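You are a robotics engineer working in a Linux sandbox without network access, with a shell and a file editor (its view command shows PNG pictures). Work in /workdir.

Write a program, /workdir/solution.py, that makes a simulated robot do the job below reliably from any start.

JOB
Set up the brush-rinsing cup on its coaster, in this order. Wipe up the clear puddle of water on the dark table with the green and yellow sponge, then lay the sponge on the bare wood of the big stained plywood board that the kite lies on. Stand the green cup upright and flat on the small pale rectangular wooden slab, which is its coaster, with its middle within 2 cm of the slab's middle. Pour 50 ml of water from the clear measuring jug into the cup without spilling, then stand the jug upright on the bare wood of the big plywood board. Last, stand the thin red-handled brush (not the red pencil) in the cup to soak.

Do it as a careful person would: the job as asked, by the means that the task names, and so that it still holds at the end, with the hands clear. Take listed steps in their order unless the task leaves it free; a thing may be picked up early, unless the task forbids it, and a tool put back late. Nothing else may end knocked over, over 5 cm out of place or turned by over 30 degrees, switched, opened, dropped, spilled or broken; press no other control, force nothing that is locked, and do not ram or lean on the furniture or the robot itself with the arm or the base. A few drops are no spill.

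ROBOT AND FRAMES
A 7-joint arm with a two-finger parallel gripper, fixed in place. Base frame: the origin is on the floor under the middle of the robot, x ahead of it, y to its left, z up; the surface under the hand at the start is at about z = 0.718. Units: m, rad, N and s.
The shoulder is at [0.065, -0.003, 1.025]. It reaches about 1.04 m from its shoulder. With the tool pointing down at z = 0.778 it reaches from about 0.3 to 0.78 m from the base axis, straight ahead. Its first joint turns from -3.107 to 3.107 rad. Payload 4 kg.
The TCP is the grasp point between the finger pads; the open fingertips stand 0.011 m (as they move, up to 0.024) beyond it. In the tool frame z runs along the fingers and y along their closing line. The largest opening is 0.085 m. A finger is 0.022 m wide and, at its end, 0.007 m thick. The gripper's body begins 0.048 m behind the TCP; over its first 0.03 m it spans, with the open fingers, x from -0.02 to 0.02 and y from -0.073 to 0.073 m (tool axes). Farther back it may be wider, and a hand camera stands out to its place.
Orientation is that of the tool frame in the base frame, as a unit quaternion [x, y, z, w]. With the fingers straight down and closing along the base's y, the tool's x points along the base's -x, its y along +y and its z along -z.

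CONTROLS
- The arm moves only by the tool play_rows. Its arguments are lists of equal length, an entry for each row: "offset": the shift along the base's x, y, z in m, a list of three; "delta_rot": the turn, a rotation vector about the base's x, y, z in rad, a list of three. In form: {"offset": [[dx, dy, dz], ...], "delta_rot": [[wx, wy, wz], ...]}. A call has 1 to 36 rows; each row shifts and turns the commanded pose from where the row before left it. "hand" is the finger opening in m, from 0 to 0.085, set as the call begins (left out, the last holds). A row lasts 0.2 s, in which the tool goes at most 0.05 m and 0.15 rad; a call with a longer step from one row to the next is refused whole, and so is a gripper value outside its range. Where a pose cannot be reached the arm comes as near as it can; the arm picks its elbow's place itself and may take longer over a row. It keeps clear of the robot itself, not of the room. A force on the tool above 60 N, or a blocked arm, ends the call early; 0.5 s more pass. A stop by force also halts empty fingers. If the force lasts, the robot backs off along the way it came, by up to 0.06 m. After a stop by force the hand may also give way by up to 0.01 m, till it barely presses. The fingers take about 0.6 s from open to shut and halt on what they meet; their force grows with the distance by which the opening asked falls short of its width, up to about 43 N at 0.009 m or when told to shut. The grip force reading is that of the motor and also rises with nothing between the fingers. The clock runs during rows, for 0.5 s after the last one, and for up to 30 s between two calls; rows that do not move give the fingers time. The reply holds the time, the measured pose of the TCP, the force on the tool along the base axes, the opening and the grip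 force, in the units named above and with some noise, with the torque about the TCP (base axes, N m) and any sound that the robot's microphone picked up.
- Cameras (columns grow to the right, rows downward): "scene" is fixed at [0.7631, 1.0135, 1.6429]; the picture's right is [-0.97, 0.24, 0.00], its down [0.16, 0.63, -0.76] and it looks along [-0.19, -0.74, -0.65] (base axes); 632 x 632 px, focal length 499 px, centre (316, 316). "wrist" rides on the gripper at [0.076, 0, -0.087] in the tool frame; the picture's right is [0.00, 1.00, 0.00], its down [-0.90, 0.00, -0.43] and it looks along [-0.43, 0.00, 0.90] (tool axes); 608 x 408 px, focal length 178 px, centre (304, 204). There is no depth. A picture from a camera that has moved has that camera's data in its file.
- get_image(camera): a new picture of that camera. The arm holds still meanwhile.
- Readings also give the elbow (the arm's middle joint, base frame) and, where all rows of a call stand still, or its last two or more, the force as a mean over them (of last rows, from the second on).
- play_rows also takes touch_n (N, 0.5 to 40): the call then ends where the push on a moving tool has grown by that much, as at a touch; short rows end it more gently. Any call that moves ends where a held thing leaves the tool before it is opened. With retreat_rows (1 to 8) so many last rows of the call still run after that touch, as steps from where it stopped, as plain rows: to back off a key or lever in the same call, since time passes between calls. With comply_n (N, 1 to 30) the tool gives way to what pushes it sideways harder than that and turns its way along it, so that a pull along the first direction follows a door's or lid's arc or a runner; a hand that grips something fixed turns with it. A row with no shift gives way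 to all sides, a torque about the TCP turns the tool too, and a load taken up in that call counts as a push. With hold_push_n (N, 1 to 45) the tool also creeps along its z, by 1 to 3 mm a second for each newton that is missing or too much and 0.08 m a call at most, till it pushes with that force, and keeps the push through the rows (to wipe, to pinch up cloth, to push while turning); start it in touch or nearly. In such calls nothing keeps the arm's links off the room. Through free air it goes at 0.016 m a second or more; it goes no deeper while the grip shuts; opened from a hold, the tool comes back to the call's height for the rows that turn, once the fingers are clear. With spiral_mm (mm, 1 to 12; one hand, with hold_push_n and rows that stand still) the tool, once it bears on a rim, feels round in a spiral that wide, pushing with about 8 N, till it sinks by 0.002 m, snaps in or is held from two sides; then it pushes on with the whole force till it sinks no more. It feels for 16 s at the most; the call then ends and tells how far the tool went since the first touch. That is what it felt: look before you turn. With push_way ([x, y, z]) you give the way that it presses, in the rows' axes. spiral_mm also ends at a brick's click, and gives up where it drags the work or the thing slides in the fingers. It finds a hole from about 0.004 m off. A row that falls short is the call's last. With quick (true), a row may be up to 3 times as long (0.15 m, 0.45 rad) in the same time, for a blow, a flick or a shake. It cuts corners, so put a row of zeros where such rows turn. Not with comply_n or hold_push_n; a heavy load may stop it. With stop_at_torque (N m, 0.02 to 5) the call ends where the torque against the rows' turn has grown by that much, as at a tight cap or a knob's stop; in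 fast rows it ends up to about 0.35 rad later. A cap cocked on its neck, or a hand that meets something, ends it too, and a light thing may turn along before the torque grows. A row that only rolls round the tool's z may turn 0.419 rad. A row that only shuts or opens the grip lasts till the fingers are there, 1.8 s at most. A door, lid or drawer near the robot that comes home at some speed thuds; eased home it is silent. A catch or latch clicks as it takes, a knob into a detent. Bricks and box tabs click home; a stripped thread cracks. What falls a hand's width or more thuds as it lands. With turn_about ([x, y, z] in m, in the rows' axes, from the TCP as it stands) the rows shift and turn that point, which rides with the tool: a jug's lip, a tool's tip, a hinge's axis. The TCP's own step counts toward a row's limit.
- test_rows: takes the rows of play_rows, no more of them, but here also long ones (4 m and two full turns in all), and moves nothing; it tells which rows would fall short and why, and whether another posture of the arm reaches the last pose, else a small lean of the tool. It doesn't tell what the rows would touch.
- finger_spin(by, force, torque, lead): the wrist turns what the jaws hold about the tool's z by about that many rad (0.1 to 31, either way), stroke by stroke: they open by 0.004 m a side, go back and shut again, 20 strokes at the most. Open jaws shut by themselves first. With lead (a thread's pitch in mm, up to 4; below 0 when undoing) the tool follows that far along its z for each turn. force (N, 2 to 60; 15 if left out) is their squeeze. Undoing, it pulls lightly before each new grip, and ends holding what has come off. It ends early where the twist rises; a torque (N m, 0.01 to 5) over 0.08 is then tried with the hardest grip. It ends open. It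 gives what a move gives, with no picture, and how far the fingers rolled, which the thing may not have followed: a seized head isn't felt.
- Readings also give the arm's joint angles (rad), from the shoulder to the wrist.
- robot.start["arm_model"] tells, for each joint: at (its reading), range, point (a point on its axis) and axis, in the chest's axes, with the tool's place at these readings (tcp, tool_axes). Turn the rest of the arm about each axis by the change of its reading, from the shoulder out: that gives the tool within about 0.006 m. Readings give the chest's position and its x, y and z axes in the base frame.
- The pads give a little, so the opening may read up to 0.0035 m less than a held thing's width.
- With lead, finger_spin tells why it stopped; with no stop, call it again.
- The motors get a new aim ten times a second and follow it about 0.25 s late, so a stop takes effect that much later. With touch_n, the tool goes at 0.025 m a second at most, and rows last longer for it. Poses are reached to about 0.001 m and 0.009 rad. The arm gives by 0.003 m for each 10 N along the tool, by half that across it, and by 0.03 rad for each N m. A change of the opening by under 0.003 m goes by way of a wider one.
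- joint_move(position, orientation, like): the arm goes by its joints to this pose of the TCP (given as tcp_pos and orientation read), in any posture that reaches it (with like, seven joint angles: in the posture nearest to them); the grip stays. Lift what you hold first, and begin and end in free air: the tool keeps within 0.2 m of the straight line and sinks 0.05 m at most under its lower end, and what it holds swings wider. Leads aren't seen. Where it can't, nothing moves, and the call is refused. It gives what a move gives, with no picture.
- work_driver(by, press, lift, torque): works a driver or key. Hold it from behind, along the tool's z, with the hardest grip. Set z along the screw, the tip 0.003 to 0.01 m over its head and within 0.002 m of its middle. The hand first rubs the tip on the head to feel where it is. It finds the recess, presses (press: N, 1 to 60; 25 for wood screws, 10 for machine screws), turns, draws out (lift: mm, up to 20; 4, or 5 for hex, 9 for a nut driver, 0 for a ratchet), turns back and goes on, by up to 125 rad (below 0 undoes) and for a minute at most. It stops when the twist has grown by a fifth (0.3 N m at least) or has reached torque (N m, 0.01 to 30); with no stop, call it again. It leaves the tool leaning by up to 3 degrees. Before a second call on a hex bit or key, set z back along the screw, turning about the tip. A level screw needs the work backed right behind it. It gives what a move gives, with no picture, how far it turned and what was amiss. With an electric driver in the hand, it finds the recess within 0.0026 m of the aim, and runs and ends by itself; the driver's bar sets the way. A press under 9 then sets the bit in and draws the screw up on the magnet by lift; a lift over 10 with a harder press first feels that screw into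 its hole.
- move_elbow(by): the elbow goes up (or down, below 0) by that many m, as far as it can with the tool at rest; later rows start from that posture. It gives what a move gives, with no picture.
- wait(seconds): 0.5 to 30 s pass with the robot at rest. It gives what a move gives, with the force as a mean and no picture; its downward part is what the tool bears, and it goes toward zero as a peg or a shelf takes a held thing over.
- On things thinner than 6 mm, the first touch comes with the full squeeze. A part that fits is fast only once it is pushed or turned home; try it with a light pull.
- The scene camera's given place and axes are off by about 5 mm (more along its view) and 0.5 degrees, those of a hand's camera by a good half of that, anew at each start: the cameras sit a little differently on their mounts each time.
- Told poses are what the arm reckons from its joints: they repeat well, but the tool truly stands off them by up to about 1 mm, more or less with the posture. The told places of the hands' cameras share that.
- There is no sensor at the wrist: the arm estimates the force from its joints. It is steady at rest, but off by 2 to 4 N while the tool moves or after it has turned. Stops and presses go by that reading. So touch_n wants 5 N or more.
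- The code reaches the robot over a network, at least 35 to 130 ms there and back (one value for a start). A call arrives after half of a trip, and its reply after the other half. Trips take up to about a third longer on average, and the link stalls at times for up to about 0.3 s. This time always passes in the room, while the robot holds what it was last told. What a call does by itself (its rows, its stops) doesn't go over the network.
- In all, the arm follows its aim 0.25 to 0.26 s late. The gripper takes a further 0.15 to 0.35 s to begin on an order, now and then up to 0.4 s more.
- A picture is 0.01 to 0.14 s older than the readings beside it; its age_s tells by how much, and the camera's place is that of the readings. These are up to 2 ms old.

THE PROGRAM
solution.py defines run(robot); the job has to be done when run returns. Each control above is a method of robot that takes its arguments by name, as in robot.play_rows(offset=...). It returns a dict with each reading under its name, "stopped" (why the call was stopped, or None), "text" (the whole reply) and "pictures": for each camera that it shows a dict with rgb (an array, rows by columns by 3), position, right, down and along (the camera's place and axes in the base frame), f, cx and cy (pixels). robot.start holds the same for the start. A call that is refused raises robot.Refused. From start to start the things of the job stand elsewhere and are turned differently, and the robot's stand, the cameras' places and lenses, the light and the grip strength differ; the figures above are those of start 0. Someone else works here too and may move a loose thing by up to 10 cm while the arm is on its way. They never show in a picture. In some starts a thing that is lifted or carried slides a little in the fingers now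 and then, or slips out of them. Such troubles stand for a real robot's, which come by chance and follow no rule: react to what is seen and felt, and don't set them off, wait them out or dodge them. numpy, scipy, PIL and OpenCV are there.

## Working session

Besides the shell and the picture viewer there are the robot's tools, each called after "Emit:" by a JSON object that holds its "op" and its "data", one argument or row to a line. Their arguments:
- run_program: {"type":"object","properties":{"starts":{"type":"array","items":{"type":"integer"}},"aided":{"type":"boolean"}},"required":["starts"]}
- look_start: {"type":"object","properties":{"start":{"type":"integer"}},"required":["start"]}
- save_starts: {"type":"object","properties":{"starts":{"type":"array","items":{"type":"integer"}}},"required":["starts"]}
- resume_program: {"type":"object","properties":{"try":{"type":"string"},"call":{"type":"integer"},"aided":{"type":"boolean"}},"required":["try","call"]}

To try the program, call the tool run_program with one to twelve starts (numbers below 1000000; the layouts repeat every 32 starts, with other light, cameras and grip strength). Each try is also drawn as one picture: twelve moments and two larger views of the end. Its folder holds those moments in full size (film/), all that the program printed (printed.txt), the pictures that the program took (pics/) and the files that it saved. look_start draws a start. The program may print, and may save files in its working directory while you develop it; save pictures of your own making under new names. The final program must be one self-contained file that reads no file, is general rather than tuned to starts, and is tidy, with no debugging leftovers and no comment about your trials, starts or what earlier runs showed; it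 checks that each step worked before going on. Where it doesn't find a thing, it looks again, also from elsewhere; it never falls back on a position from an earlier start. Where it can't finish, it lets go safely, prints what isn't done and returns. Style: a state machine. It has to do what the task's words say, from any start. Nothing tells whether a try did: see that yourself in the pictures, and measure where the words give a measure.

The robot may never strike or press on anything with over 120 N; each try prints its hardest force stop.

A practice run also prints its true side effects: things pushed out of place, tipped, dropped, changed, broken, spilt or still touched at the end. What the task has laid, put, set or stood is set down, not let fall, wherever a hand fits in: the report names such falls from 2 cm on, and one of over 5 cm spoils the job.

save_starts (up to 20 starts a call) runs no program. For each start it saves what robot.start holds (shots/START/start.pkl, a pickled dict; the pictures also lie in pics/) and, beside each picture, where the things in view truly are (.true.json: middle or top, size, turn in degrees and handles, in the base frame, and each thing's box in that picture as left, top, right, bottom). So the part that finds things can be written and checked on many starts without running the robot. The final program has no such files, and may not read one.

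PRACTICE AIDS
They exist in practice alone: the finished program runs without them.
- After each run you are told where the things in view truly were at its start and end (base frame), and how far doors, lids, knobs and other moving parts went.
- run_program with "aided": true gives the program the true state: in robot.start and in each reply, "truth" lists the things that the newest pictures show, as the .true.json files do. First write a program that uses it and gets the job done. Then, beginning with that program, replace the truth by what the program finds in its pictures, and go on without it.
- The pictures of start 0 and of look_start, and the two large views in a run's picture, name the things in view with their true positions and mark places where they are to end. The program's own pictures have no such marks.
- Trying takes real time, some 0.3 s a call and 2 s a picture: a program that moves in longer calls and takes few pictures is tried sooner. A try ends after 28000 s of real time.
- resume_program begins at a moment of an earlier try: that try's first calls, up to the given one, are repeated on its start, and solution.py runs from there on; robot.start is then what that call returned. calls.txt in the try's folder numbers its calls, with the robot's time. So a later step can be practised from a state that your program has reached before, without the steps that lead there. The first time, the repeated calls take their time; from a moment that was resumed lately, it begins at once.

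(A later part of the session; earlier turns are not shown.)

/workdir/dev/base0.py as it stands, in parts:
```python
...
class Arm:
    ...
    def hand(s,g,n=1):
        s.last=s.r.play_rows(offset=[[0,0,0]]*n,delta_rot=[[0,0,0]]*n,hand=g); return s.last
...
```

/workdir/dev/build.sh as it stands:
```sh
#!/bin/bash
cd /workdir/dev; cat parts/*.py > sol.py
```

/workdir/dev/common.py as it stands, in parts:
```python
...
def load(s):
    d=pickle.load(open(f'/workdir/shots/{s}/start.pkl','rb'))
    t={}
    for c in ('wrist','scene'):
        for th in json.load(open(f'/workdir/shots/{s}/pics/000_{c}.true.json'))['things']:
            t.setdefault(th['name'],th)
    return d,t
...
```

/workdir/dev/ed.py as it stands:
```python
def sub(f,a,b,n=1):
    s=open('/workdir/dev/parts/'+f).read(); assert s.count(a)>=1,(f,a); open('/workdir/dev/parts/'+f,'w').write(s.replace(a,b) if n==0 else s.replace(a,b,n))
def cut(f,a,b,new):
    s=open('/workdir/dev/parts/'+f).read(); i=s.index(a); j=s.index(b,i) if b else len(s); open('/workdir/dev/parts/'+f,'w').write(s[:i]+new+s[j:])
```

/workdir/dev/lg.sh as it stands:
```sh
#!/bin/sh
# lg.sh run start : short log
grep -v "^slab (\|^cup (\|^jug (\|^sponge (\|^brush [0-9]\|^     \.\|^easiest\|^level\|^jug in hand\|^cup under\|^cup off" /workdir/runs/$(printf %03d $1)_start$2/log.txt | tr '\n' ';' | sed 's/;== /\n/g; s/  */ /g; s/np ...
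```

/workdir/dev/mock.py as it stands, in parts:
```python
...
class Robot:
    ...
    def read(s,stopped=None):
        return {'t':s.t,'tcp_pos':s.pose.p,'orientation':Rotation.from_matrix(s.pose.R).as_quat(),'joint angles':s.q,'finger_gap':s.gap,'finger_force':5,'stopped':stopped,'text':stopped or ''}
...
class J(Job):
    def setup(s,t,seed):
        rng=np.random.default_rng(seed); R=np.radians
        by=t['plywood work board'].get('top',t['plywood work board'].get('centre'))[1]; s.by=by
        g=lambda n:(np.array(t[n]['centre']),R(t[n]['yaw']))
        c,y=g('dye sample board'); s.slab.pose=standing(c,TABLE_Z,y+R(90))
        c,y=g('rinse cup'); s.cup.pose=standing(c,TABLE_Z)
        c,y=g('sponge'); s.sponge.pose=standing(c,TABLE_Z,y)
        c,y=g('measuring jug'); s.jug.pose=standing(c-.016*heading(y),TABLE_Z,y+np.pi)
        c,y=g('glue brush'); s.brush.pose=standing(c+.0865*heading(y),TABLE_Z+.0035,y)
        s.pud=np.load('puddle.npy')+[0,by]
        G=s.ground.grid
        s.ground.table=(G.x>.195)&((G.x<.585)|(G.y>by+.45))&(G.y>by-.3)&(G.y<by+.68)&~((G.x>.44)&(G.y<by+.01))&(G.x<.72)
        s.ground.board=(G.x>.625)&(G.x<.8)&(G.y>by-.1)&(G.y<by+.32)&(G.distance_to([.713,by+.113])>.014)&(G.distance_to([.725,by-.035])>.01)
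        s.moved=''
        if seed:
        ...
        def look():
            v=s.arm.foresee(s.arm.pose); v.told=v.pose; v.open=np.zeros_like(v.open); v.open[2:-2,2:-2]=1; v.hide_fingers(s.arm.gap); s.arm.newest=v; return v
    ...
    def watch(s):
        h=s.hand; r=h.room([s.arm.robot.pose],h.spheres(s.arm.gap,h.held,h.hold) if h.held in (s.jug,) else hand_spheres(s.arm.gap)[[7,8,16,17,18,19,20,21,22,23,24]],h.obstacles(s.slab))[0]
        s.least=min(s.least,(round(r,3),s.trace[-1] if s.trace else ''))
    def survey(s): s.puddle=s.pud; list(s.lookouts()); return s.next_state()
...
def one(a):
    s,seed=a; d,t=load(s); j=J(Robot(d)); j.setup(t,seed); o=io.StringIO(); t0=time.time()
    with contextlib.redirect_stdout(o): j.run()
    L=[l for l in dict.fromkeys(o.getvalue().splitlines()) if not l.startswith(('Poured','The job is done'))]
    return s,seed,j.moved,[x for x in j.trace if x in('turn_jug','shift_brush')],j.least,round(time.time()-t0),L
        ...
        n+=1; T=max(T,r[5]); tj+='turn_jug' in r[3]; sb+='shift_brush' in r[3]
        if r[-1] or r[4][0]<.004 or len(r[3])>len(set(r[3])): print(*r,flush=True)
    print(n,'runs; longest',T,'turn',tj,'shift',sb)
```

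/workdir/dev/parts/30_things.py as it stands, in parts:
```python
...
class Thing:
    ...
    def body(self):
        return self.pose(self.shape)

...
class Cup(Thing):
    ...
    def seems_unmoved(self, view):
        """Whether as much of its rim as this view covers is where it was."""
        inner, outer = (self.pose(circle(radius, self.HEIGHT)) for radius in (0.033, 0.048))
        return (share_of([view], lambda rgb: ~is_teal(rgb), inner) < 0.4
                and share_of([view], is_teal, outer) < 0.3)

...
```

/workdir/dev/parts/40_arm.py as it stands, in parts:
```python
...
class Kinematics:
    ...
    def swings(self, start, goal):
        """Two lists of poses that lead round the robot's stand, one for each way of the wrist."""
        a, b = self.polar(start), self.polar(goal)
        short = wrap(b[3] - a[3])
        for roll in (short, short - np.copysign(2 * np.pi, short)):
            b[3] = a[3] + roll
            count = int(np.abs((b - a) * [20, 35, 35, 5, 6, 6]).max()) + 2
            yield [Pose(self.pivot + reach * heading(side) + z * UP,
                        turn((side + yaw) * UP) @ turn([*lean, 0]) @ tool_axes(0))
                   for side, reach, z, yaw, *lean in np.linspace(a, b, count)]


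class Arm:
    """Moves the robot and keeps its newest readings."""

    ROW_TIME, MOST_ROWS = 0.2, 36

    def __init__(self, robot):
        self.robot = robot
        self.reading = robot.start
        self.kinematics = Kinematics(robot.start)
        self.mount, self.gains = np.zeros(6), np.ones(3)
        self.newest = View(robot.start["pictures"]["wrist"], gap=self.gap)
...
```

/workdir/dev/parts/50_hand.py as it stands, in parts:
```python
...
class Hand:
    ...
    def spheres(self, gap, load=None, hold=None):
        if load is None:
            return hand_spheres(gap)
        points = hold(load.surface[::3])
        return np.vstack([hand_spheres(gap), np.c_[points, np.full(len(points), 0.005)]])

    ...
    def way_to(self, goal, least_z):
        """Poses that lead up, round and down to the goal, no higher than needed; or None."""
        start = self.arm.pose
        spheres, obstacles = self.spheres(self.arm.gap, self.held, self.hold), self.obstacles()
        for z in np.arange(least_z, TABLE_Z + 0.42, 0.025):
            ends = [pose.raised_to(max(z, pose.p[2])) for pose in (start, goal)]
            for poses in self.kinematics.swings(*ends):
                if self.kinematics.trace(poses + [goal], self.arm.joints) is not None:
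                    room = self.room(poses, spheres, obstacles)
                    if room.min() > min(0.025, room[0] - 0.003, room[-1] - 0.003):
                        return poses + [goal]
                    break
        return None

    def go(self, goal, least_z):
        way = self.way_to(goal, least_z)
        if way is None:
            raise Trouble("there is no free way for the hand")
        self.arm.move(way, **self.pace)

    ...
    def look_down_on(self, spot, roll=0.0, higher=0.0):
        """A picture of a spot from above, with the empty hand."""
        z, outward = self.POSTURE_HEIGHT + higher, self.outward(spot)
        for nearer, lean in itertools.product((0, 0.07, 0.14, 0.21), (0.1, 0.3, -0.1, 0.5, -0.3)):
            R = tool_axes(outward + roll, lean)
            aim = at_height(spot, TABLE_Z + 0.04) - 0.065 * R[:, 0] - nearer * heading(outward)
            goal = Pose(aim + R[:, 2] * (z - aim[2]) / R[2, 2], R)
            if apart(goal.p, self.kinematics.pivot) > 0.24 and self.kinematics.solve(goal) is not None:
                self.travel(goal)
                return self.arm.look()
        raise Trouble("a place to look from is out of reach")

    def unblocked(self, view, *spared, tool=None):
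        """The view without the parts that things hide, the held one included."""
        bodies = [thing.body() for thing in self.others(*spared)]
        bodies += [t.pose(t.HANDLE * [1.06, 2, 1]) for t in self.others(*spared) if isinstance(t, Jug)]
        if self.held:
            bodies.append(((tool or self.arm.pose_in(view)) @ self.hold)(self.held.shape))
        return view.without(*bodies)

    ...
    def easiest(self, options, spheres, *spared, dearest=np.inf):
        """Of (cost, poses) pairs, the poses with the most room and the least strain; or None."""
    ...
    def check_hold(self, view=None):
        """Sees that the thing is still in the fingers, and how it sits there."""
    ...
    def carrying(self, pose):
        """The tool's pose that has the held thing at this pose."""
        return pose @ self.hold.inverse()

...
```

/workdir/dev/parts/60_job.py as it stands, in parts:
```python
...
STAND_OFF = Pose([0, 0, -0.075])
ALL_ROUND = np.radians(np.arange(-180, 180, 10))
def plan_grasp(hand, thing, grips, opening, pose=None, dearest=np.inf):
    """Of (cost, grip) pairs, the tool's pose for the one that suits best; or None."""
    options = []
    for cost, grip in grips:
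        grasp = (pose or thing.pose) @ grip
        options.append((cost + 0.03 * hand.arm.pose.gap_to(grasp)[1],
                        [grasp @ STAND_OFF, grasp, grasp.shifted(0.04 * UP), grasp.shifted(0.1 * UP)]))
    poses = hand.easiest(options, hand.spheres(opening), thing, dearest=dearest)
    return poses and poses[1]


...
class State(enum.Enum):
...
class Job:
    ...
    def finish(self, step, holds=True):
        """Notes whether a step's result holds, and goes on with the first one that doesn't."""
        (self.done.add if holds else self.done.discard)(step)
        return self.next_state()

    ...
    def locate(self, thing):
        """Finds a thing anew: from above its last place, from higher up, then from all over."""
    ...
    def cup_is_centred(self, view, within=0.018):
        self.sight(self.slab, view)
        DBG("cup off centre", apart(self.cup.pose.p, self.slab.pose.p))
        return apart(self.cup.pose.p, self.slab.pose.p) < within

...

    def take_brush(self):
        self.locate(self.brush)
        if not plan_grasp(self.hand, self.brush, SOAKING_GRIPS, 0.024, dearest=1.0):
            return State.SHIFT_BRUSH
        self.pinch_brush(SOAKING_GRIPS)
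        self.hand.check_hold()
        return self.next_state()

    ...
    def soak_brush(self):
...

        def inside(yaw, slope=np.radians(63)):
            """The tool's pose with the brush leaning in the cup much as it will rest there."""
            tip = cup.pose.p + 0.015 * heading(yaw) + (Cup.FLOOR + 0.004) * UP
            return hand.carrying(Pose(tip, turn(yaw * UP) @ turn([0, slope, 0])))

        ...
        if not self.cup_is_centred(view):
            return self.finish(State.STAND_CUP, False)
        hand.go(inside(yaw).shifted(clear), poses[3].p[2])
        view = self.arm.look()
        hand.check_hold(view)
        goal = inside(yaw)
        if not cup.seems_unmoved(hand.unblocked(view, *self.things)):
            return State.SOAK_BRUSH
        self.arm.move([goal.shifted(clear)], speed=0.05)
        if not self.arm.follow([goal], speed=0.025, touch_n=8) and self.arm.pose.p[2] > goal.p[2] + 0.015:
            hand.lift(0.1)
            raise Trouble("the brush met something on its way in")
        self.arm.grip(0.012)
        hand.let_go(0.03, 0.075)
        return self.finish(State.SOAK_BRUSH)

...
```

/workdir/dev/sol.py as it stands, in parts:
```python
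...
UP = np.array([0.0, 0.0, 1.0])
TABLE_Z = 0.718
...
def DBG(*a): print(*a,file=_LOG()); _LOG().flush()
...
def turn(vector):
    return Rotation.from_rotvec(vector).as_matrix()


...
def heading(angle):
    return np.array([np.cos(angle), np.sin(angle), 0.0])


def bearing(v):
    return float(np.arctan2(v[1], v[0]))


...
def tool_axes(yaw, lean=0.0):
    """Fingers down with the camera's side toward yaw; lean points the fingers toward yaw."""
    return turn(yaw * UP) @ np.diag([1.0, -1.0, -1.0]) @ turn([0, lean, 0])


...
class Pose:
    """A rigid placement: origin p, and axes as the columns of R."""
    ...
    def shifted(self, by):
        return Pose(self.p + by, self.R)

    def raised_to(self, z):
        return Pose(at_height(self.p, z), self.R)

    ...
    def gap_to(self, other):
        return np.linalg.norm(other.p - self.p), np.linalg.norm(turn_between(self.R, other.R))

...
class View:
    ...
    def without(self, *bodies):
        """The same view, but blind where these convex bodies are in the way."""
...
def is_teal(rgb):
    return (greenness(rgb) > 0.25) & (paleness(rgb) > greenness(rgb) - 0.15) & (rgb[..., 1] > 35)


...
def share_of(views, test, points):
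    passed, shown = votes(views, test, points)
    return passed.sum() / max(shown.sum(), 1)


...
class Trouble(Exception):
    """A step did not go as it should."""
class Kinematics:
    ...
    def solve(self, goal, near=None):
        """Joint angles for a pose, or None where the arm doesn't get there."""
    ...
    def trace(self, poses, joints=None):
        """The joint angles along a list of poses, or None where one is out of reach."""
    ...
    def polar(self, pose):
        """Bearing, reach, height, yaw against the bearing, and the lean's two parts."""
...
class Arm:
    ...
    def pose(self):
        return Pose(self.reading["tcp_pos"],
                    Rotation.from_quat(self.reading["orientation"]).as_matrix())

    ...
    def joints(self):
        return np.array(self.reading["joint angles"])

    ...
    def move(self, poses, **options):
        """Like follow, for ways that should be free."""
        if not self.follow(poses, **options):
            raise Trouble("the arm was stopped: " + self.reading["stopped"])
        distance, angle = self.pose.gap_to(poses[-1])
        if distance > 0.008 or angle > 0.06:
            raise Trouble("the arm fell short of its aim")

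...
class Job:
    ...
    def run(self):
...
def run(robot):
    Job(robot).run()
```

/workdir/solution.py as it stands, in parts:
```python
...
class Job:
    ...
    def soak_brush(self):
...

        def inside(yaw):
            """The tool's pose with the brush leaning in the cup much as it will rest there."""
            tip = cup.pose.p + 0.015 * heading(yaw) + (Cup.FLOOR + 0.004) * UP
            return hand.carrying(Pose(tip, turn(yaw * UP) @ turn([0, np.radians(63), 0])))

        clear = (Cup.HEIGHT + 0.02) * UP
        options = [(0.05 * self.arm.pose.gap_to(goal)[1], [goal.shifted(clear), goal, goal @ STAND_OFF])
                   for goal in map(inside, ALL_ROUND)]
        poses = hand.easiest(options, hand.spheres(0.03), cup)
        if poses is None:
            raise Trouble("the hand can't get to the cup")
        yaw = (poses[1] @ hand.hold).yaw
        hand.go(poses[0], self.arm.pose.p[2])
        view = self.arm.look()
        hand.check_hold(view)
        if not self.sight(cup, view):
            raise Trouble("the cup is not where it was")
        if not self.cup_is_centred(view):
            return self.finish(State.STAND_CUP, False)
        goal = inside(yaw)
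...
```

```bash
cd /workdir/dev && python3 - <<'E'
s=open('mock.py').read()
s=s.replace("c,y=g('sponge'); s.sponge","k=np.array(t['sponge']['corners'])[:,:2]; c=t['sponge']['centre']; y=bearing(max(k[0]+k[1]-k[2]-k[3],k[0]+k[3]-k[1]-k[2],key=np.linalg.norm)); s.sponge")
open('mock.py','w').write(s)
E
time OMP_NUM_THREADS=1 OPENBLAS_NUM_THREADS=1 python3 mock.py "[(s,0) for s in range(32)]" 2>&1 | tail -40
```

```text
0 0  ['turn_jug'] (np.float64(0.004), 'wipe') 9 ["Could not stand the brush in the cup: the hand can't get to the cup", 'Not done: stand the brush in the cup']
2 0  ['turn_jug'] (np.float64(0.005), 'wipe') 8 ["Could not stand the brush in the cup: the hand can't get to the cup", 'Not done: stand the brush in the cup']
3 0  [] (np.float64(0.003), 'wipe') 9 ["Could not stand the brush in the cup: the hand can't get to the cup", 'Not done: stand the brush in the cup']
4 0  ['turn_jug'] (np.float64(0.004), 'wipe') 8 ["Could not stand the brush in the cup: the hand can't get to the cup", 'Not done: stand the brush in the cup']
6 0  ['turn_jug'] (np.float64(0.004), 'wipe') 11 ["Could not stand the brush in the cup: the hand can't get to the cup", 'Not done: stand the brush in the cup']
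7 0  ['turn_jug', 'shift_brush'] (np.float64(0.003), 'wipe') 7 ["Could not stand the brush in the cup: the hand can't get to the cup", 'Not done: stand the brush in the cup']
8 0  [] (np.float64(0.04), 'give_up') 0 ['Could not take the sponge: a place to look from is out of reach', 'Not done: wipe up the puddle; lay the sponge on the board; stand the cup on its coaster; pour 50 ml into the cup; stand the jug on the board; stand the brush in the cup']
9 0  ['turn_jug'] (np.float64(0.003), 'wipe') 7 ["Could not stand the brush in the cup: the hand can't get to the cup", 'Not done: stand the brush in the cup']
10 0  ['turn_jug'] (np.float64(0.003), 'wipe') 6 ["Could not stand the brush in the cup: the hand can't get to the cup", 'Not done: stand the brush in the cup']
11 0  ['turn_jug'] (np.float64(0.003), 'wipe') 7 ['Could not take the brush: a place above the table is out of reach', 'Not done: stand the brush in the cup']
12 0  [] (np.float64(0.006), 'wipe') 7 ["Could not stand the brush in the cup: the hand can't get to the cup", 'Not done: stand the brush in the cup']
13 0  ['turn_jug'] (np.float64(0.003), 'wipe') 4 []
14 0  ['shift_brush'] (np.float64(0.016), 'pour') 7 ["Could not stand the brush in the cup: the hand can't get to the cup", 'Not done: stand the brush in the cup']
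15 0  [] (np.float64(0.007), 'wipe') 7 ["Could not stand the brush in the cup: the hand can't get to the cup", 'Not done: stand the brush in the cup']
16 0  ['turn_jug'] (np.float64(0.003), 'wipe') 4 []
17 0  ['turn_jug'] (np.float64(0.004), 'wipe') 8 ["Could not stand the brush in the cup: the hand can't get to the cup", 'Not done: stand the brush in the cup']
18 0  ['turn_jug', 'shift_brush'] (np.float64(0.009), 'shift_brush') 7 ["Could not stand the brush in the cup: the hand can't get to the cup", 'Not done: stand the brush in the cup']
20 0  ['turn_jug'] (np.float64(0.005), 'wipe') 5 ['Could not take the brush: a place above the table is out of reach', 'Not done: stand the brush in the cup']
21 0  ['turn_jug', 'shift_brush'] (np.float64(0.004), 'wipe') 6 ["Could not stand the brush in the cup: the hand can't get to the cup", 'Not done: stand the brush in the cup']
22 0  ['turn_jug'] (np.float64(0.005), 'wipe') 7 ["Could not stand the brush in the cup: the hand can't get to the cup", 'Not done: stand the brush in the cup']
23 0  [] (np.float64(0.04), 'give_up') 0 ['Could not take the sponge: a place to look from is out of reach', 'Not done: wipe up the puddle; lay the sponge on the board; stand the cup on its coaster; pour 50 ml into the cup; stand the jug on the board; stand the brush in the cup']
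24 0  ['turn_jug'] (np.float64(0.004), 'wipe') 5 ["Could not stand the brush in the cup: the hand can't get to the cup", 'Not done: stand the brush in the cup']
26 0  [] (np.float64(0.006), 'wipe') 6 ["Could not stand the brush in the cup: the hand can't get to the cup", 'Not done: stand the brush in the cup']
27 0  ['turn_jug'] (np.float64(0.005), 'wipe') 11 ["Could not stand the brush in the cup: the hand can't get to the cup", 'Not done: stand the brush in the cup']
28 0  [] (np.float64(0.04), 'give_up') 0 ['Could not take the sponge: a place to look from is out of reach', 'Not done: wipe up the puddle; lay the sponge on the board; stand the cup on its coaster; pour 50 ml into the cup; stand the jug on the board; stand the brush in the cup']
29 0  ['turn_jug'] (np.float64(0.004), 'wipe') 7 ["Could not stand the brush in the cup: the hand can't get to the cup", 'Not done: stand the brush in the cup']
31 0  ['turn_jug'] (np.float64(0.005), 'wipe') 7 ["Could not stand the brush in the cup: the hand can't get to the cup", 'Not done: stand the brush in the cup']
32 runs; longest 11 turn 23 shift 4
real	1m41.341s
user	3m17.494s
sys	0m0.672s
```

```bash
cd /workdir/dev && python3 - <<'E'
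from ed import *
f='30_things.py'; j='60_job.py'; h='50_hand.py'
cut(j,'''        def inside(yaw, slope''','''        self.arm.move([goal.shifted(clear)]''','''        def inside(yaw):
            """The tool's pose with the brush leaning in the cup much as it will rest there."""
            tip = cup.pose.p + 0.015 * heading(yaw) + (Cup.FLOOR + 0.004) * UP
            return hand.carrying(Pose(tip, turn(yaw * UP) @ turn([0, np.radians(63), 0])))

        clear = (Cup.HEIGHT + 0.025) * UP
        options = [(0.05 * self.arm.pose.gap_to(goal)[1], [goal.shifted(clear), goal, goal @ STAND_OFF])
                   for goal in map(inside, ALL_ROUND)]
        poses = hand.easiest(options, hand.spheres(0.03), cup)
        if poses is None:
            raise Trouble("the hand can't get to the cup")
        yaw = (poses[1] @ hand.hold).yaw
        hand.go(poses[0], self.arm.pose.p[2])
        view = self.arm.look()
        hand.check_hold(view)
        if not cup.seems_unmoved(hand.unblocked(view, *self.things)):
            raise Trouble("the cup is not where it was")
        goal = inside(yaw)
''')
sub(j,'''    def take_brush(self):
''','''    def take_brush(self):
        if not self.cup_is_centred(self.locate(self.cup)):
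            return self.finish(State.STAND_CUP, False)
''')
sub(f,'''        return (share_of([view], lambda rgb: ~is_teal(rgb), inner) < 0.4
                and share_of([view], is_teal, outer) < 0.3)''','''        DBG("cup unmoved", share_of([view], is_teal, inner), share_of([view.without(self.body())], is_teal, outer))
        return (share_of([view], is_teal, inner) > 0.6
                and share_of([view.without(self.body())], is_teal, outer) < 0.15)''')
sub(h,'''        for nearer, lean in itertools.product((0, 0.07, 0.14, 0.21), (0.1, 0.3, -0.1, 0.5, -0.3)):
            R = tool_axes(outward + roll, lean)
''','''        for nearer, twist, lean in itertools.product((0, 0.1, 0.2), (0, 1.6, -1.6, 2.4),
                                                     (0.1, 0.3, -0.1, 0.5, -0.3, -0.5)):
            R = tool_axes(outward + roll + twist, lean)
''')
E
sh build.sh; export OMP_NUM_THREADS=1 OPENBLAS_NUM_THREADS=1; sed -i "s/'Poured','The job is done'))\]/'Poured','The job is done'))]; L=[l[10:] if l[0]=='C' else 'FAIL' for l in L]/; s/round(r,3),s.trace/round(float(r),3),s.trace/; s/r\[4\]\[0\]<.004/r[4][0]<.002/" mock.py; python3 mock.py "[(s,0) for s in range(32)]" 2>&1 | tail -40
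```

```text
0 0  ['turn_jug'] (0.004, 'wipe') 8 ['stand the brush in the cup: the brush met something on its way in', 'FAIL']
11 0  ['turn_jug'] (0.003, 'wipe') 6 ['take the brush: a place above the table is out of reach', 'FAIL']
20 0  ['turn_jug'] (0.005, 'wipe') 5 ['take the brush: a place above the table is out of reach', 'FAIL']
32 runs; longest 10 turn 25 shift 4
```

```bash
cd /workdir/dev && cat > md.py <<'E'
import mock,sys,numpy as np
from sol import *
s,seed,state=int(sys.argv[1]),int(sys.argv[2]),sys.argv[3]
d,t=mock.load(s); j=mock.J(mock.Robot(d)); j.setup(t,seed); j.MOST_VISITS=int(sys.argv[4]) if len(sys.argv)>4 else 3
w=j.hand.way_to; K=j.arm.kinematics; n=[0]
def way(goal,z):
    r=w(goal,z)
    if j.trace[-1]==state and n[0]<6:
        n[0]+=1; q=K.solve(goal); print('way',bool(r),K.polar(j.arm.pose).round(2),j.arm.joints.round(1),'->',K.polar(goal).round(2),None if q is None else q.round(1),round(z,2),r and K.trace(r,j.arm.joints)[-1].round(1))
    return r
j.hand.way_to=way; j.run(); print({t.name:(t.pose.p[:2].round(2).tolist(),round(t.pose.yaw,1)) for t in j.things})
E
python3 md.py 0 0 soak_brush; python3 md.py 11 0 take_brush
```

```text
Poured 49 ml.
way True [ 0.35  0.38  0.78 -3.11 -0.   -0.45] [ 0.5  0.9  0.2  1.6 -0.1  1.1 -3. ] -> [0.66 0.39 0.97 2.13 0.   0.65] [1.4 0.3 0.3 2.1 0.8 0.9 1.2] 0.78 [ 1.6  1.7  2.6  2.1 -1.2  1.9 -3. ]
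Could not stand the brush in the cup: the brush met something on its way in
way True [ 0.35  0.38  0.78 -3.11 -0.   -0.45] [ 0.5  0.9  0.2  1.6 -0.1  1.1 -3. ] -> [ 0.66  0.39  0.97  2.13 -0.    0.65] [1.4 0.3 0.3 2.1 0.8 0.9 1.2] 0.78 [ 1.6  1.7  2.6  2.1 -1.2  1.9 -3. ]
Could not stand the brush in the cup: the brush met something on its way in
way True [ 0.35  0.38  0.78 -3.11 -0.   -0.45] [ 0.5  0.9  0.2  1.6 -0.1  1.1 -3. ] -> [0.66 0.39 0.97 2.13 0.   0.65] [1.4 0.3 0.3 2.1 0.8 0.9 1.2] 0.78 [ 1.6  1.7  2.6  2.1 -1.2  1.9 -3. ]
Could not stand the brush in the cup: the brush met something on its way in
Not done: stand the brush in the cup
{'slab': ([0.35, 0.25], 0.0), 'cup': ([0.35, 0.25], -0.0), 'jug': ([0.71, 0.23], -0.3), 'sponge': ([0.69, 0.06], 0.5), 'brush': ([0.3, 0.08], -2.8)}
Poured 49 ml.
way True [ 0.27  0.58  1.    0.   -0.   -0.1 ] [ 0.3  0.6  0.   1.2 -0.   1.3  0. ] -> [ 0.65  0.26  1.    0.    0.   -0.1 ] [ 0.6 -0.1 -0.   2.1 -0.   1.   0. ] 0.93 [ 0.5 -0.1 -0.2  2.1 -0.   1.   0. ]
way True [ 0.65  0.26  1.    0.   -0.   -0.1 ] [ 0.5 -0.1 -0.2  2.1 -0.   1.   0. ] -> [ 0.52  0.48  1.    0.    0.   -0.1 ] [ 0.5  0.4 -0.   1.6  0.   1.1  0. ] 0.93 [ 0.4  0.4 -0.1  1.6  0.   1.1 -0. ]
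way False [ 0.52  0.48  1.    0.   -0.   -0.1 ] [ 0.4  0.4 -0.1  1.6  0.   1.1 -0. ] -> [ 0.59  0.61  0.81 -2.37 -0.   -0.45] [ 0.7  1.3  0.1  0.5  0.2  1.7 -2.5] 0.93 None
Could not take the brush: a place above the table is out of reach
way True [ 0.52  0.48  1.    0.   -0.   -0.1 ] [ 0.4  0.4 -0.1  1.6  0.   1.1 -0. ] -> [ 0.65  0.26  1.    0.    0.   -0.1 ] [ 0.6 -0.1 -0.   2.1 -0.   1.   0. ] 0.93 [ 0.4 -0.1 -0.2  2.1 -0.   1.   0. ]
way True [ 0.65  0.26  1.    0.   -0.   -0.1 ] [ 0.4 -0.1 -0.2  2.1 -0.   1.   0. ] -> [ 0.52  0.48  1.    0.    0.   -0.1 ] [ 0.5  0.4 -0.   1.6  0.   1.1  0. ] 0.93 [ 0.4  0.4 -0.1  1.6  0.1  1.1 -0. ]
way False [ 0.52  0.48  1.    0.   -0.   -0.1 ] [ 0.4  0.4 -0.1  1.6  0.1  1.1 -0. ] -> [ 0.59  0.61  0.81 -2.37 -0.   -0.45] [ 0.7  1.3  0.1  0.5  0.2  1.7 -2.5] 0.93 None
Could not take the brush: a place above the table is out of reach
Could not take the brush: a place above the table is out of reach
Not done: stand the brush in the cup
{'slab': ([0.34, 0.21], -2.1), 'cup': ([0.34, 0.21], -0.0), 'jug': ([0.71, 0.18], 0.9), 'sponge': ([0.69, 0.01], -0.3), 'brush': ([0.54, 0.19], -1.8)}
```

```bash
cd /workdir/dev && python3 - <<'E'
from ed import *
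f='30_things.py'; j='60_job.py'; h='50_hand.py'
cut(h,'''        for z in np.arange(least_z, TABLE_Z + 0.42, 0.025):''','''    def go(self''','''        for z in np.arange(least_z, TABLE_Z + 0.42, 0.025):
            ends = [pose.raised_to(max(z, pose.p[2])) for pose in (start, goal)]
            poses = self.kinematics.best_swing(*ends, goal, self.arm.joints)
            if poses:
                room = self.room(poses, spheres, obstacles)
                if room.min() > min(0.025, room[0] - 0.003, room[-1] - 0.003):
                    return poses + [goal]
        return None

''')
sub('40_arm.py','''                   for side, reach, z, yaw, *lean in np.linspace(a, b, count)]
''','''                   for side, reach, z, yaw, *lean in np.linspace(a, b, count)]

    def best_swing(self, start, end, onward, joints):
        """The shorter swing, unless only the other keeps the last joint off its stops; or None."""
        strained = None
        for poses in self.swings(start, end):
            chain = self.trace(poses + [onward], joints)
            if chain is not None:
                if self.low[6] + 0.01 < chain[-1, 6] < self.high[6] - 0.01:
                    return poses
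                strained = strained or poses
        return strained
''')
sub(j,'''        options.append((cost + 0.03 * hand.arm.pose.gap_to(grasp)[1],
                        [grasp @ STAND_OFF, grasp, grasp.shifted(0.04 * UP), grasp.shifted(0.1 * UP)]))
''','''        ready = grasp @ STAND_OFF
        descent = [ready.raised_to(z) for z in np.arange(hand.OVER_ALL, ready.p[2], -0.06)]
        options.append((cost + 0.03 * hand.arm.pose.gap_to(grasp)[1],
                        [grasp, grasp.shifted(0.04 * UP), grasp.shifted(0.1 * UP), ready, *descent]))
''')
sub(j,'return poses and poses[1]','return poses and poses[0]')
E
sh build.sh; export OMP_NUM_THREADS=1 OPENBLAS_NUM_THREADS=1; timeout 570 python3 mock.py "[(s,k and k+5*s) for k in range(6) for s in range(32)]" 2>&1 | tail -50
```

```text
(no output)
```

```bash
cd /workdir/dev && pkill -f mock.py; cp sol.py ../solution.py; export OMP_NUM_THREADS=1 OPENBLAS_NUM_THREADS=1; (setsid nohup python3 mock.py "[(s,k and k+5*s) for k in range(11) for s in range(32)]" > mock.out 2>&1 &)
```

```text
(no output)
```

Emit:
{"op": "run_program", "data": {
  "starts": [7,8,19]
}}

```text
start 7: the program ran to its end; ended at 429 s after 212 calls; force stops 0; side effects: none; picture: runs/012_start7/film.png
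truly, at the start (base frame, m): sponge middle [0.322, -0.103, 0.734]; plywood work board top [0.91, 0.07, 0.72], turned -90.0 degrees; rinse cup middle [0.32, 0.5, 0.761], turned -90.0 degrees; dye sample board middle [0.345, 0.288, 0.722], turned -135.0 degrees; measuring jug middle [0.483, 0.599, 0.79], turned 9.0 degrees; glue brush middle [0.353, 0.025, 0.721], turned -1.0 degrees; line spool middle [0.505, -0.178, 0.738], turned -70.0 degrees; small open bag middle [0.505, -0.178, 0.734]; paper offcut middle [0.485, -0.108, 0.72], its own corners [[0.449, -0.094, 0.718], [0.46, -0.12, 0.718], [0.494, -0.123, 0.721], [0.518, -0.095, 0.718]], 100% lying open; paper offcut middle [0.523, -0.085, 0.72], its own corners [[0.502, -0.077, 0.719], [0.507, -0.087, 0.719], [0.545, -0.099, 0.718], [0.531, -0.078, 0.718]], 100% lying open; paper offcut middle [0.49, -0.037, 0.72], its own corners [[0.468, 0.002, 0.718], [0.478, -0.05, 0.722], [0.507, -0.08, 0.718], [0.499, 0.024, 0.718]], 100% lying open; paper offcut middle [0.547, -0.064, 0.72], its own corners [[0.542, -0.039, 0.718], [0.533, -0.08, 0.718], [0.558, -0.073, 0.72], [0.559, -0.053, 0.718]], 100% lying open; paper offcut middle [0.522, -0.003, 0.719], its own corners [[0.5, 0.027, 0.718], [0.469, 0.005, 0.718], [0.558, -0.036, 0.718], [0.555, -0.003, 0.718]], 100% lying open; paper offcut middle [0.552, 0.03, 0.719], its own corners [[0.532, 0.043, 0.723], [0.535, 0.006, 0.719], [0.567, -0.005, 0.718], [0.568, 0.055, 0.718]], 100% lying open; paper strip middle [0.683, -0.25, 0.72], its own corners [[0.598, -0.232, 0.72], [0.601, -0.257, 0.72], [0.77, -0.261, 0.72], [0.763, -0.24, 0.72]], 100% lying open
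truly, at the end (base frame, m): sponge middle [0.699, 0.106, 0.736]; plywood work board top [0.91, 0.07, 0.72], turned -90.0 degrees; rinse cup middle [0.345, 0.289, 0.77], turned -91.0 degrees; dye sample board middle [0.345, 0.288, 0.722], turned -135.0 degrees; measuring jug middle [0.68, 0.299, 0.792], turned 170.0 degrees; glue brush middle [0.345, 0.265, 0.802], turned 90.0 degrees; paper offcut middle [0.552, 0.03, 0.719], its own corners [[0.532, 0.043, 0.723], [0.535, 0.006, 0.719], [0.567, -0.005, 0.718], [0.568, 0.055, 0.718]], 100% lying open; paper offcut middle [0.522, -0.003, 0.719], its own corners [[0.5, 0.027, 0.718], [0.469, 0.005, 0.718], [0.558, -0.036, 0.718], [0.555, -0.003, 0.718]], 100% lying open; paper scrap middle [0.713, 0.183, 0.721], its own corners [[0.7, 0.188, 0.72], [0.715, 0.17, 0.72], [0.724, 0.176, 0.72], [0.712, 0.197, 0.72]], 100% lying open; paper offcut middle [0.547, -0.064, 0.72], its own corners [[0.542, -0.039, 0.718], [0.533, -0.08, 0.718], [0.558, -0.073, 0.72], [0.559, -0.053, 0.718]], 100% lying open; paper offcut middle [0.49, -0.037, 0.72], its own corners [[0.468, 0.002, 0.718], [0.478, -0.05, 0.722], [0.507, -0.08, 0.718], [0.499, 0.024, 0.718]], 100% lying open; paper offcut middle [0.523, -0.085, 0.72], its own corners [[0.502, -0.077, 0.719], [0.507, -0.087, 0.719], [0.545, -0.099, 0.718], [0.531, -0.078, 0.718]], 100% lying open; glue jar middle [0.818, 0.246, 0.766], turned -58.0 degrees; paper offcut middle [0.485, -0.108, 0.72], its own corners [[0.449, -0.094, 0.718], [0.46, -0.12, 0.718], [0.494, -0.123, 0.721], [0.518, -0.095, 0.718]], 100% lying open; line spool middle [0.505, -0.178, 0.738], turned -70.0 degrees; small open bag middle [0.505, -0.178, 0.734]
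Poured 52 ml.
Could not take the brush: the fingers missed the brush
The brush is no longer where it was.
The job is done.

start 8: the program ran to its end; ended at 384 s after 180 calls; force stops 0; side effects: none; picture: runs/012_start8/film.png
truly, at the start (base frame, m): sponge middle [0.26, -0.094, 0.734]; plywood work board top [0.91, 0.02, 0.72], turned -90.0 degrees; rinse cup middle [0.32, 0.45, 0.761], turned -90.0 degrees; dye sample board middle [0.36, 0.248, 0.722], turned 0.0 degrees; measuring jug middle [0.553, 0.504, 0.79], turned -17.0 degrees; glue brush middle [0.385, -0.013, 0.721], turned 128.0 degrees
truly, at the end (base frame, m): sponge middle [0.702, 0.059, 0.736]; plywood work board top [0.91, 0.02, 0.72], turned -90.0 degrees; rinse cup middle [0.36, 0.247, 0.77], turned -91.0 degrees; dye sample board middle [0.36, 0.248, 0.722], turned 0.0 degrees; measuring jug middle [0.681, 0.239, 0.792], turned -148.0 degrees; glue brush middle [0.374, 0.228, 0.802], turned 127.0 degrees; paper offcut middle [0.552, -0.02, 0.719], its own corners [[0.532, -0.007, 0.723], [0.535, -0.044, 0.719], [0.567, -0.055, 0.718], [0.568, 0.005, 0.718]], 100% lying open; paper scrap middle [0.713, 0.133, 0.721], its own corners [[0.7, 0.138, 0.72], [0.715, 0.12, 0.72], [0.724, 0.126, 0.72], [0.712, 0.147, 0.72]], 100% lying open; paper offcut middle [0.522, -0.053, 0.719], its own corners [[0.5, -0.023, 0.718], [0.469, -0.045, 0.718], [0.558, -0.086, 0.718], [0.555, -0.053, 0.718]], 100% lying open; paper offcut middle [0.547, -0.114, 0.72], its own corners [[0.542, -0.089, 0.718], [0.533, -0.13, 0.718], [0.558, -0.123, 0.72], [0.559, -0.103, 0.718]], 100% lying open; paper offcut middle [0.49, -0.087, 0.72], its own corners [[0.468, -0.048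, 0.718], [0.478, -0.1, 0.722], [0.507, -0.13, 0.718], [0.499, -0.026, 0.718]], 100% lying open; paper offcut middle [0.523, -0.135, 0.72], its own corners [[0.502, -0.127, 0.719], [0.507, -0.137, 0.719], [0.545, -0.149, 0.718], [0.531, -0.128, 0.718]], 100% lying open; glue jar middle [0.818, 0.196, 0.766], turned -58.0 degrees; paper offcut middle [0.485, -0.158, 0.72], its own corners [[0.449, -0.144, 0.718], [0.46, -0.17, 0.718], [0.494, -0.173, 0.721], [0.518, -0.145, 0.718]], 100% lying open; line spool middle [0.505, -0.228, 0.738], turned -70.0 degrees; small open bag middle [0.505, -0.228, 0.734]
Poured 51 ml.
The job is done.

start 19: the program ran to its end; ended at 433 s after 210 calls; force stops 0; side effects: none; picture: runs/012_start19/film.png
truly, at the start (base frame, m): sponge middle [0.316, -0.188, 0.734]; plywood work board top [0.91, -0.03, 0.72], turned -90.0 degrees; rinse cup middle [0.336, 0.405, 0.761], turned 8.0 degrees; dye sample board middle [0.335, 0.213, 0.722], turned -157.0 degrees; measuring jug middle [0.524, 0.424, 0.79], turned 6.0 degrees; glue brush middle [0.522, 0.097, 0.721], turned 50.0 degrees; paper offcut middle [0.49, -0.137, 0.72], its own corners [[0.468, -0.098, 0.718], [0.478, -0.15, 0.722], [0.507, -0.18, 0.718], [0.499, -0.076, 0.718]], 100% lying open; paper offcut middle [0.485, -0.208, 0.72], its own corners [[0.449, -0.194, 0.718], [0.46, -0.22, 0.718], [0.494, -0.223, 0.721], [0.518, -0.195, 0.718]], 100% lying open; paper offcut middle [0.522, -0.103, 0.719], its own corners [[0.5, -0.073, 0.718], [0.469, -0.096, 0.718], [0.558, -0.136, 0.718], [0.555, -0.103, 0.718]], 100% lying open; paper offcut middle [0.523, -0.185, 0.72], its own corners [[0.502, -0.177, 0.719], [0.507, -0.187, 0.719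], [0.545, -0.2, 0.718], [0.531, -0.178, 0.718]], 100% lying open; line spool middle [0.505, -0.278, 0.738], turned -70.0 degrees; paper offcut middle [0.547, -0.164, 0.72], its own corners [[0.542, -0.139, 0.718], [0.533, -0.18, 0.718], [0.558, -0.173, 0.72], [0.559, -0.153, 0.718]], 100% lying open; small open bag middle [0.505, -0.278, 0.734]; paper offcut middle [0.552, -0.07, 0.719], its own corners [[0.532, -0.057, 0.723], [0.535, -0.094, 0.719], [0.567, -0.105, 0.718], [0.568, -0.046, 0.718]], 100% lying open
truly, at the end (base frame, m): sponge middle [0.7, 0.005, 0.736]; plywood work board top [0.91, -0.03, 0.72], turned -90.0 degrees; rinse cup middle [0.336, 0.213, 0.77], turned 5.0 degrees; dye sample board middle [0.335, 0.213, 0.722], turned -157.0 degrees; measuring jug middle [0.67, 0.182, 0.792], turned -152.0 degrees; glue brush middle [0.34, 0.189, 0.803], turned 101.0 degrees; paper offcut middle [0.552, -0.07, 0.719], its own corners [[0.532, -0.057, 0.723], [0.535, -0.094, 0.719], [0.567, -0.105, 0.718], [0.568, -0.046, 0.718]], 100% lying open; paper scrap middle [0.713, 0.083, 0.721], its own corners [[0.7, 0.087, 0.72], [0.715, 0.07, 0.72], [0.724, 0.076, 0.72], [0.712, 0.097, 0.72]], 100% lying open; paper offcut middle [0.522, -0.103, 0.719], its own corners [[0.5, -0.073, 0.718], [0.469, -0.096, 0.718], [0.558, -0.136, 0.718], [0.555, -0.103, 0.718]], 100% lying open; paper offcut middle [0.547, -0.164, 0.72], its own corners [[0.542, -0.139, 0.718], [0.533, -0.18, 0.718], [0.558, -0.173, 0.72], [0.559, -0.153, 0.718]], 100% lying open; paper offcut middle [0.49, -0.137, 0.72], its own corners [[0.468, -0.098, 0.718], [0.478, -0.15, 0.722], [0.507, -0.18, 0.718], [0.499, -0.076, 0.718]], 100% lying open; paper offcut middle [0.523, -0.185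, 0.72], its own corners [[0.502, -0.177, 0.719], [0.507, -0.187, 0.719], [0.545, -0.2, 0.718], [0.531, -0.178, 0.718]], 100% lying open; glue jar middle [0.818, 0.146, 0.766], turned -58.0 degrees; paper offcut middle [0.485, -0.208, 0.72], its own corners [[0.449, -0.194, 0.718], [0.46, -0.22, 0.718], [0.494, -0.223, 0.721], [0.518, -0.195, 0.718]], 100% lying open; line spool middle [0.505, -0.278, 0.738], turned -70.0 degrees; small open bag middle [0.505, -0.278, 0.734]
Could not stand the cup on its coaster: the cup came to bear too high up
Poured 51 ml.
The job is done.
```

```bash
cd /workdir/dev; cat mock.out; cat > lc.sh <<'E'
#!/bin/sh
# lc.sh run start from to
sed -n "/$3/,/$4/p" /workdir/runs/$(printf %03d $1)_start$2/log.txt | sed 's/np.float64//g; s/q \[[^]]*\]//; s/  */ /g' | cut -c1-${5:-150}
E
chmod +x lc.sh; ./lg.sh 12 7 300 | tail -8; ./lg.sh 12 19 300 | sed -n 3,13p; ./lc.sh 12 7 SHIFT_BRUSH "no longer" | grep -v "^cup\|^slab\|^jug\|^spon\|^eas"; ./lc.sh 12 19 "TAKE_CUP" "PUT_BACK" | grep -v "^slab\|^jug\|^spon\|^eas\|^bru" | head -40
```

```text
bash: line 83: setsid: command not found
TAKE_BRUSH 324.5; pic 43; pic 44
SHIFT_BRUSH 330.3; pic 45;touch -0.0007;touch -0.0002
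TAKE_BRUSH 354.2; pic 46; pic 47; pic 48;touch -0.0008;PRINT Could not take the brush: the fingers missed the brush
RECOVER 372.4
TAKE_BRUSH 376.8; pic 49;PRINT The brush is no longer where it was.; pic 50; pic 51;touch -0.0011; pic 52;brush in hand 0.0 0.92 83
SOAK_BRUSH 399.2; pic 53;brush in hand -0.0005 0.97 67;cup unmoved 0.6451612903225806 0.0
INSPECT 415.1; pic 54; pic 55;brush stands 1.0; pic 56; pic 57;PRINT The job is done.;

WIPE 55.0; pic 11; pic 12;water [(5347, [0.257, 0.311])];strokes 1.18 20 0.0026;touch 0.0013
WIPE 95.8; pic 13; pic 14;water []
LAY_SPONGE 100.0; pic 15;touch 0.0009; pic 16
TAKE_CUP 121.5; pic 17; pic 18; pic 19; pic 20
STAND_CUP 139.2; pic 21;touch 0.0243;touch 0.0241;PRINT Could not stand the cup on its coaster: the cup came to bear too high up
RECOVER 148.6
PUT_BACK 149.8; pic 22; pic 23;touch 0.0241;touch 0.0241; pic 24; pic 25
TAKE_CUP 169.9; pic 26; pic 27; pic 28; pic 29
STAND_CUP 187.0; pic 30;touch -0.0002; pic 31
TAKE_JUG 200.6; pic 32
TURN_JUG 203.6; pic 33;touch 0.0005
== SHIFT_BRUSH 330.3
 . 154 331.9 [0.3079, 0.022, 0.9985] F [0.9, 1.3, -0.1] g 0.0245 0.1 {'hand': 0.024} 
 . 155 334.0 [0.3413, 0.0239, 0.8169] F [1.1, 0.4, 1.7] g 0.0245 0.1 
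 pic 45
brush 1.0 0.134 [0.4371 0.0241 0.7215]
brush 0.0 0.134 [0.2275 0.027 0.7215]
 . 157 335.9 [0.3333, 0.0262, 0.7881] F [1.4, -0.8, 1.6] g 0.0245 0.1 
 . 158 337.4 [0.3223, 0.0255, 0.7641] F [1.5, -0.6, 0.8] g 0.0245 0.1 
 . 159 339.6 [0.3226, 0.0255, 0.7438] F [-0.8, 0.0, 1.7] g 0.0245 0.1 {'touch_n': 6} {'stopped in row 8': "toucht"}
touch -0.0007
 . 160 340.4 [0.3229, 0.0255, 0.7447] F [0.0, 0.6, -0.4] g 0.0245 0.1 
 . 161 341.8 [0.323, 0.0254, 0.7447] F [-1.6, 0.1, -1.1] g 0.0068 33.1 {'hand': 0.0} 
 . 162 343.6 [0.3227, 0.0253, 0.7749] F [-0.8, -1.1, -2.6] g 0.0068 33.4 
 . 163 347.3 [0.3503, -0.002, 0.7691] F [-1.4, 2.1, -1.1] g 0.0068 33.3 
 . 164 349.8 [0.3505, -0.0026, 0.7445] F [1.9, -0.6, 1.6] g 0.0068 33.7 {'touch_n': 6} {'stopped in row 10': "toucht"}
touch -0.0002
 . 165 350.6 [0.3506, -0.0025, 0.7455] F [0.9, 0.1, -0.4] g 0.0068 33.5 
 . 166 351.8 [0.3507, -0.0025, 0.7455] F [0.8, 0.0, -0.5] g 0.0241 0.0 {'hand': 0.024} 
 . 167 354.2 [0.3509, 0.0159, 0.8177] F [1.0, -0.6, -1.6] g 0.0241 0.0 
== TAKE_BRUSH 354.2
 . 168 357.2 [0.2831, 0.2255, 0.9988] F [0.6, -3.4, -1.1] g 0.0241 0.0 
 pic 46
brush 0.8 0.134 [0.3517 0.1102 0.7215]
brush 0.0 0.134 [ 0.3492 -0.0993 0.7215]
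 . 170 360.0 [0.3088, 0.0207, 0.9976] F [0.5, -2.0, 0.2] g 0.0241 0.1 
 pic 47
brush 1.0 0.134 [0.3523 0.1118 0.7215]
brush 0.0 0.134 [ 0.3493 -0.0978 0.7215]
brush 1.0 0.134 [0.3523 0.1118 0.7215]
brush 0.0 0.134 [ 0.3493 -0.0978 0.7215]
 . 172 364.8 [0.3501, -0.0651, 0.8128] F [1.0, 0.0, 1.4] g 0.0241 0.1 
 pic 48
brush 1.0 0.137 [0.3527 0.1148 0.7215]
brush 0.0 0.137 [ 0.3489 -0.0977 0.7215]
 . 174 366.5 [0.3499, -0.0504, 0.7855] F [1.2, -1.5, 0.2] g 0.0241 0.1 
 . 175 368.1 [0.3498, -0.031, 0.7647] F [1.6, -1.4, 0.3] g 0.0241 0.0 
 . 176 370.3 [0.3502, -0.0311, 0.7441] F [-0.2, 0.3, 1.0] g 0.0241 0.1 {'touch_n': 6} {'stopped in row 8': "toucht"}
touch -0.0008
 . 177 371.1 [0.3501, -0.0308, 0.7451] F [-0.2, 1.4, 0.1] g 0.0241 0.0 
 . 178 372.4 [0.3502, -0.0308, 0.7451] F [-0.6, 0.8, -0.2] g 0.0 27.1 {'hand': 0.0} 
PRINT Could not take the brush: the fingers missed the brush
== RECOVER 372.4
 . 179 373.5 [0.3502, -0.0308, 0.7451] F [-1.2, 1.0, 0.2] g 0.0 27.8 wait 
 . 180 374.9 [0.3502, -0.0308, 0.7451] F [-0.6, 1.0, -0.1] g 0.0248 0.1 {'hand': 0.025} 
 . 181 376.8 [0.3503, -0.0482, 0.7811] F [-1.5, 1.4, -1.3] g 0.0248 0.0 
== TAKE_BRUSH 376.8
 . 182 381.1 [0.2821, 0.2255, 0.998] F [-0.8, -2.0, -0.6] g 0.0248 0.0 
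 . 183 383.0 [0.2824, 0.2254, 0.9978] F [-1.1, -2.0, -1.6] g 0.0248 0.1 posture 
 pic 49
brush 0.0 0.132 [ 0.4331 -0.0436 0.7215]
brush 0.73 0.132 [0.4256 0.1644 0.7215]
PRINT The brush is no longer where it was.
== TAKE_CUP 121.5
 . 53 124.8 [0.2631, 0.1587, 0.9975] F [0.1, 0.4, -2.5] g 0.0852 0.1 
 pic 17
cup ((0.89), [0.3367, 0.4047, 0.718], (0.0), True) ((0.81), [0.3367, 0.4047, 0.718], (0.0), True)
 . 55 127.3 [0.2863, 0.3314, 0.9987] F [-0.6, 0.2, -1.4] g 0.0852 0.1 
 . 56 129.2 [0.2858, 0.3306, 0.9982] F [-1.3, 1.1, -1.1] g 0.0852 0.0 posture 
 pic 18
cup ((1.0), [0.3359, 0.4048, 0.718], (0.0), True) ((1.0), [0.3359, 0.4048, 0.718], (0.0), True)
cup ((1.0), [0.3359, 0.4048, 0.718], (0.0), True) ((1.0), [0.3359, 0.4048, 0.718], (0.0), True)
 . 58 131.8 [0.3355, 0.4054, 0.8591] F [-0.4, 0.5, -1.0] g 0.0852 0.2 
 pic 19
cup ((0.97), [0.3352, 0.4051, 0.718], (0.0), True) ((0.97), [0.3352, 0.4051, 0.718], (0.0), True)
 . 60 133.6 [0.3352, 0.4047, 0.8303] F [0.7, 0.4, 0.1] g 0.0852 0.1 
 . 61 136.2 [0.3355, 0.4049, 0.7837] F [-1.1, -0.4, 0.0] g 0.0852 0.1 {'touch_n': 8} 
 . 62 137.4 [0.3354, 0.4051, 0.784] F [-0.7, -0.7, 0.1] g 0.076 21.9 {'hand': 0.069} 
 . 63 139.2 [0.3355, 0.4049, 0.8143] F [-0.7, 0.7, -2.6] g 0.076 21.7 
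 pic 20
== STAND_CUP 139.2
 . 65 143.0 [0.3362, 0.2129, 0.8177] F [-0.5, 1.0, 4.4] g 0.076 22.4 
 pic 21
 . 67 144.3 [0.3364, 0.2131, 0.8173] F [-0.3, -1.1, -1.6] g 0.0756 21.6 {'touch_n': 6} {'stopped in row 3': "toucht"}
touch 0.0243
 . 68 145.1 [0.3357, 0.2125, 0.8258] F [0.1, -1.0, -1.5] g 0.0756 21.7 
 . 69 146.6 [0.3355, 0.2122, 0.8171] F [-0.2, -0.3, 2.9] g 0.0756 21.8 {'touch_n': 6} {'stopped in row 4': "toucht"}
touch 0.0241
 . 70 148.6 [0.3352, 0.2128, 0.8571] F [-0.6, -1.0, -0.8] g 0.0756 21.0 
PRINT Could not stand the cup on its coaster: the cup came to bear too high up
== RECOVER 148.6
 . 71 149.8 [0.3352, 0.2128, 0.8567] F [-0.4, -1.0, -0.3] g 0.0756 21.4 wait 
== PUT_BACK 149.8
== TAKE_CUP 169.9
 . 85 172.6 [0.2652, 0.1571, 0.998] F [1.3, 0.6, 2.5] g 0.0852 0.0 
 pic 26
cup ((0.93), [0.3363, 0.404, 0.718], (-0.3), True) ((0.82), [0.3363, 0.404, 0.718], (0.0), True)
 . 87 175.3 [0.2847, 0.3306, 0.9977] F [0.9, -2.8, 2.1] g 0.0852 0.0 
 pic 27
cup ((1.0), [0.3357, 0.4041, 0.718], (-0.3), True) ((1.0), [0.3357, 0.4041, 0.718], (0.0), True)
cup ((1.0), [0.3357, 0.4041, 0.718], (-0.3), True) ((1.0), [0.3357, 0.4041, 0.718], (0.0), True)
 . 89 179.3 [0.3359, 0.4037, 0.8591] F [0.2, -1.1, 3.6] g 0.0852 0.0 
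 pic 28
```

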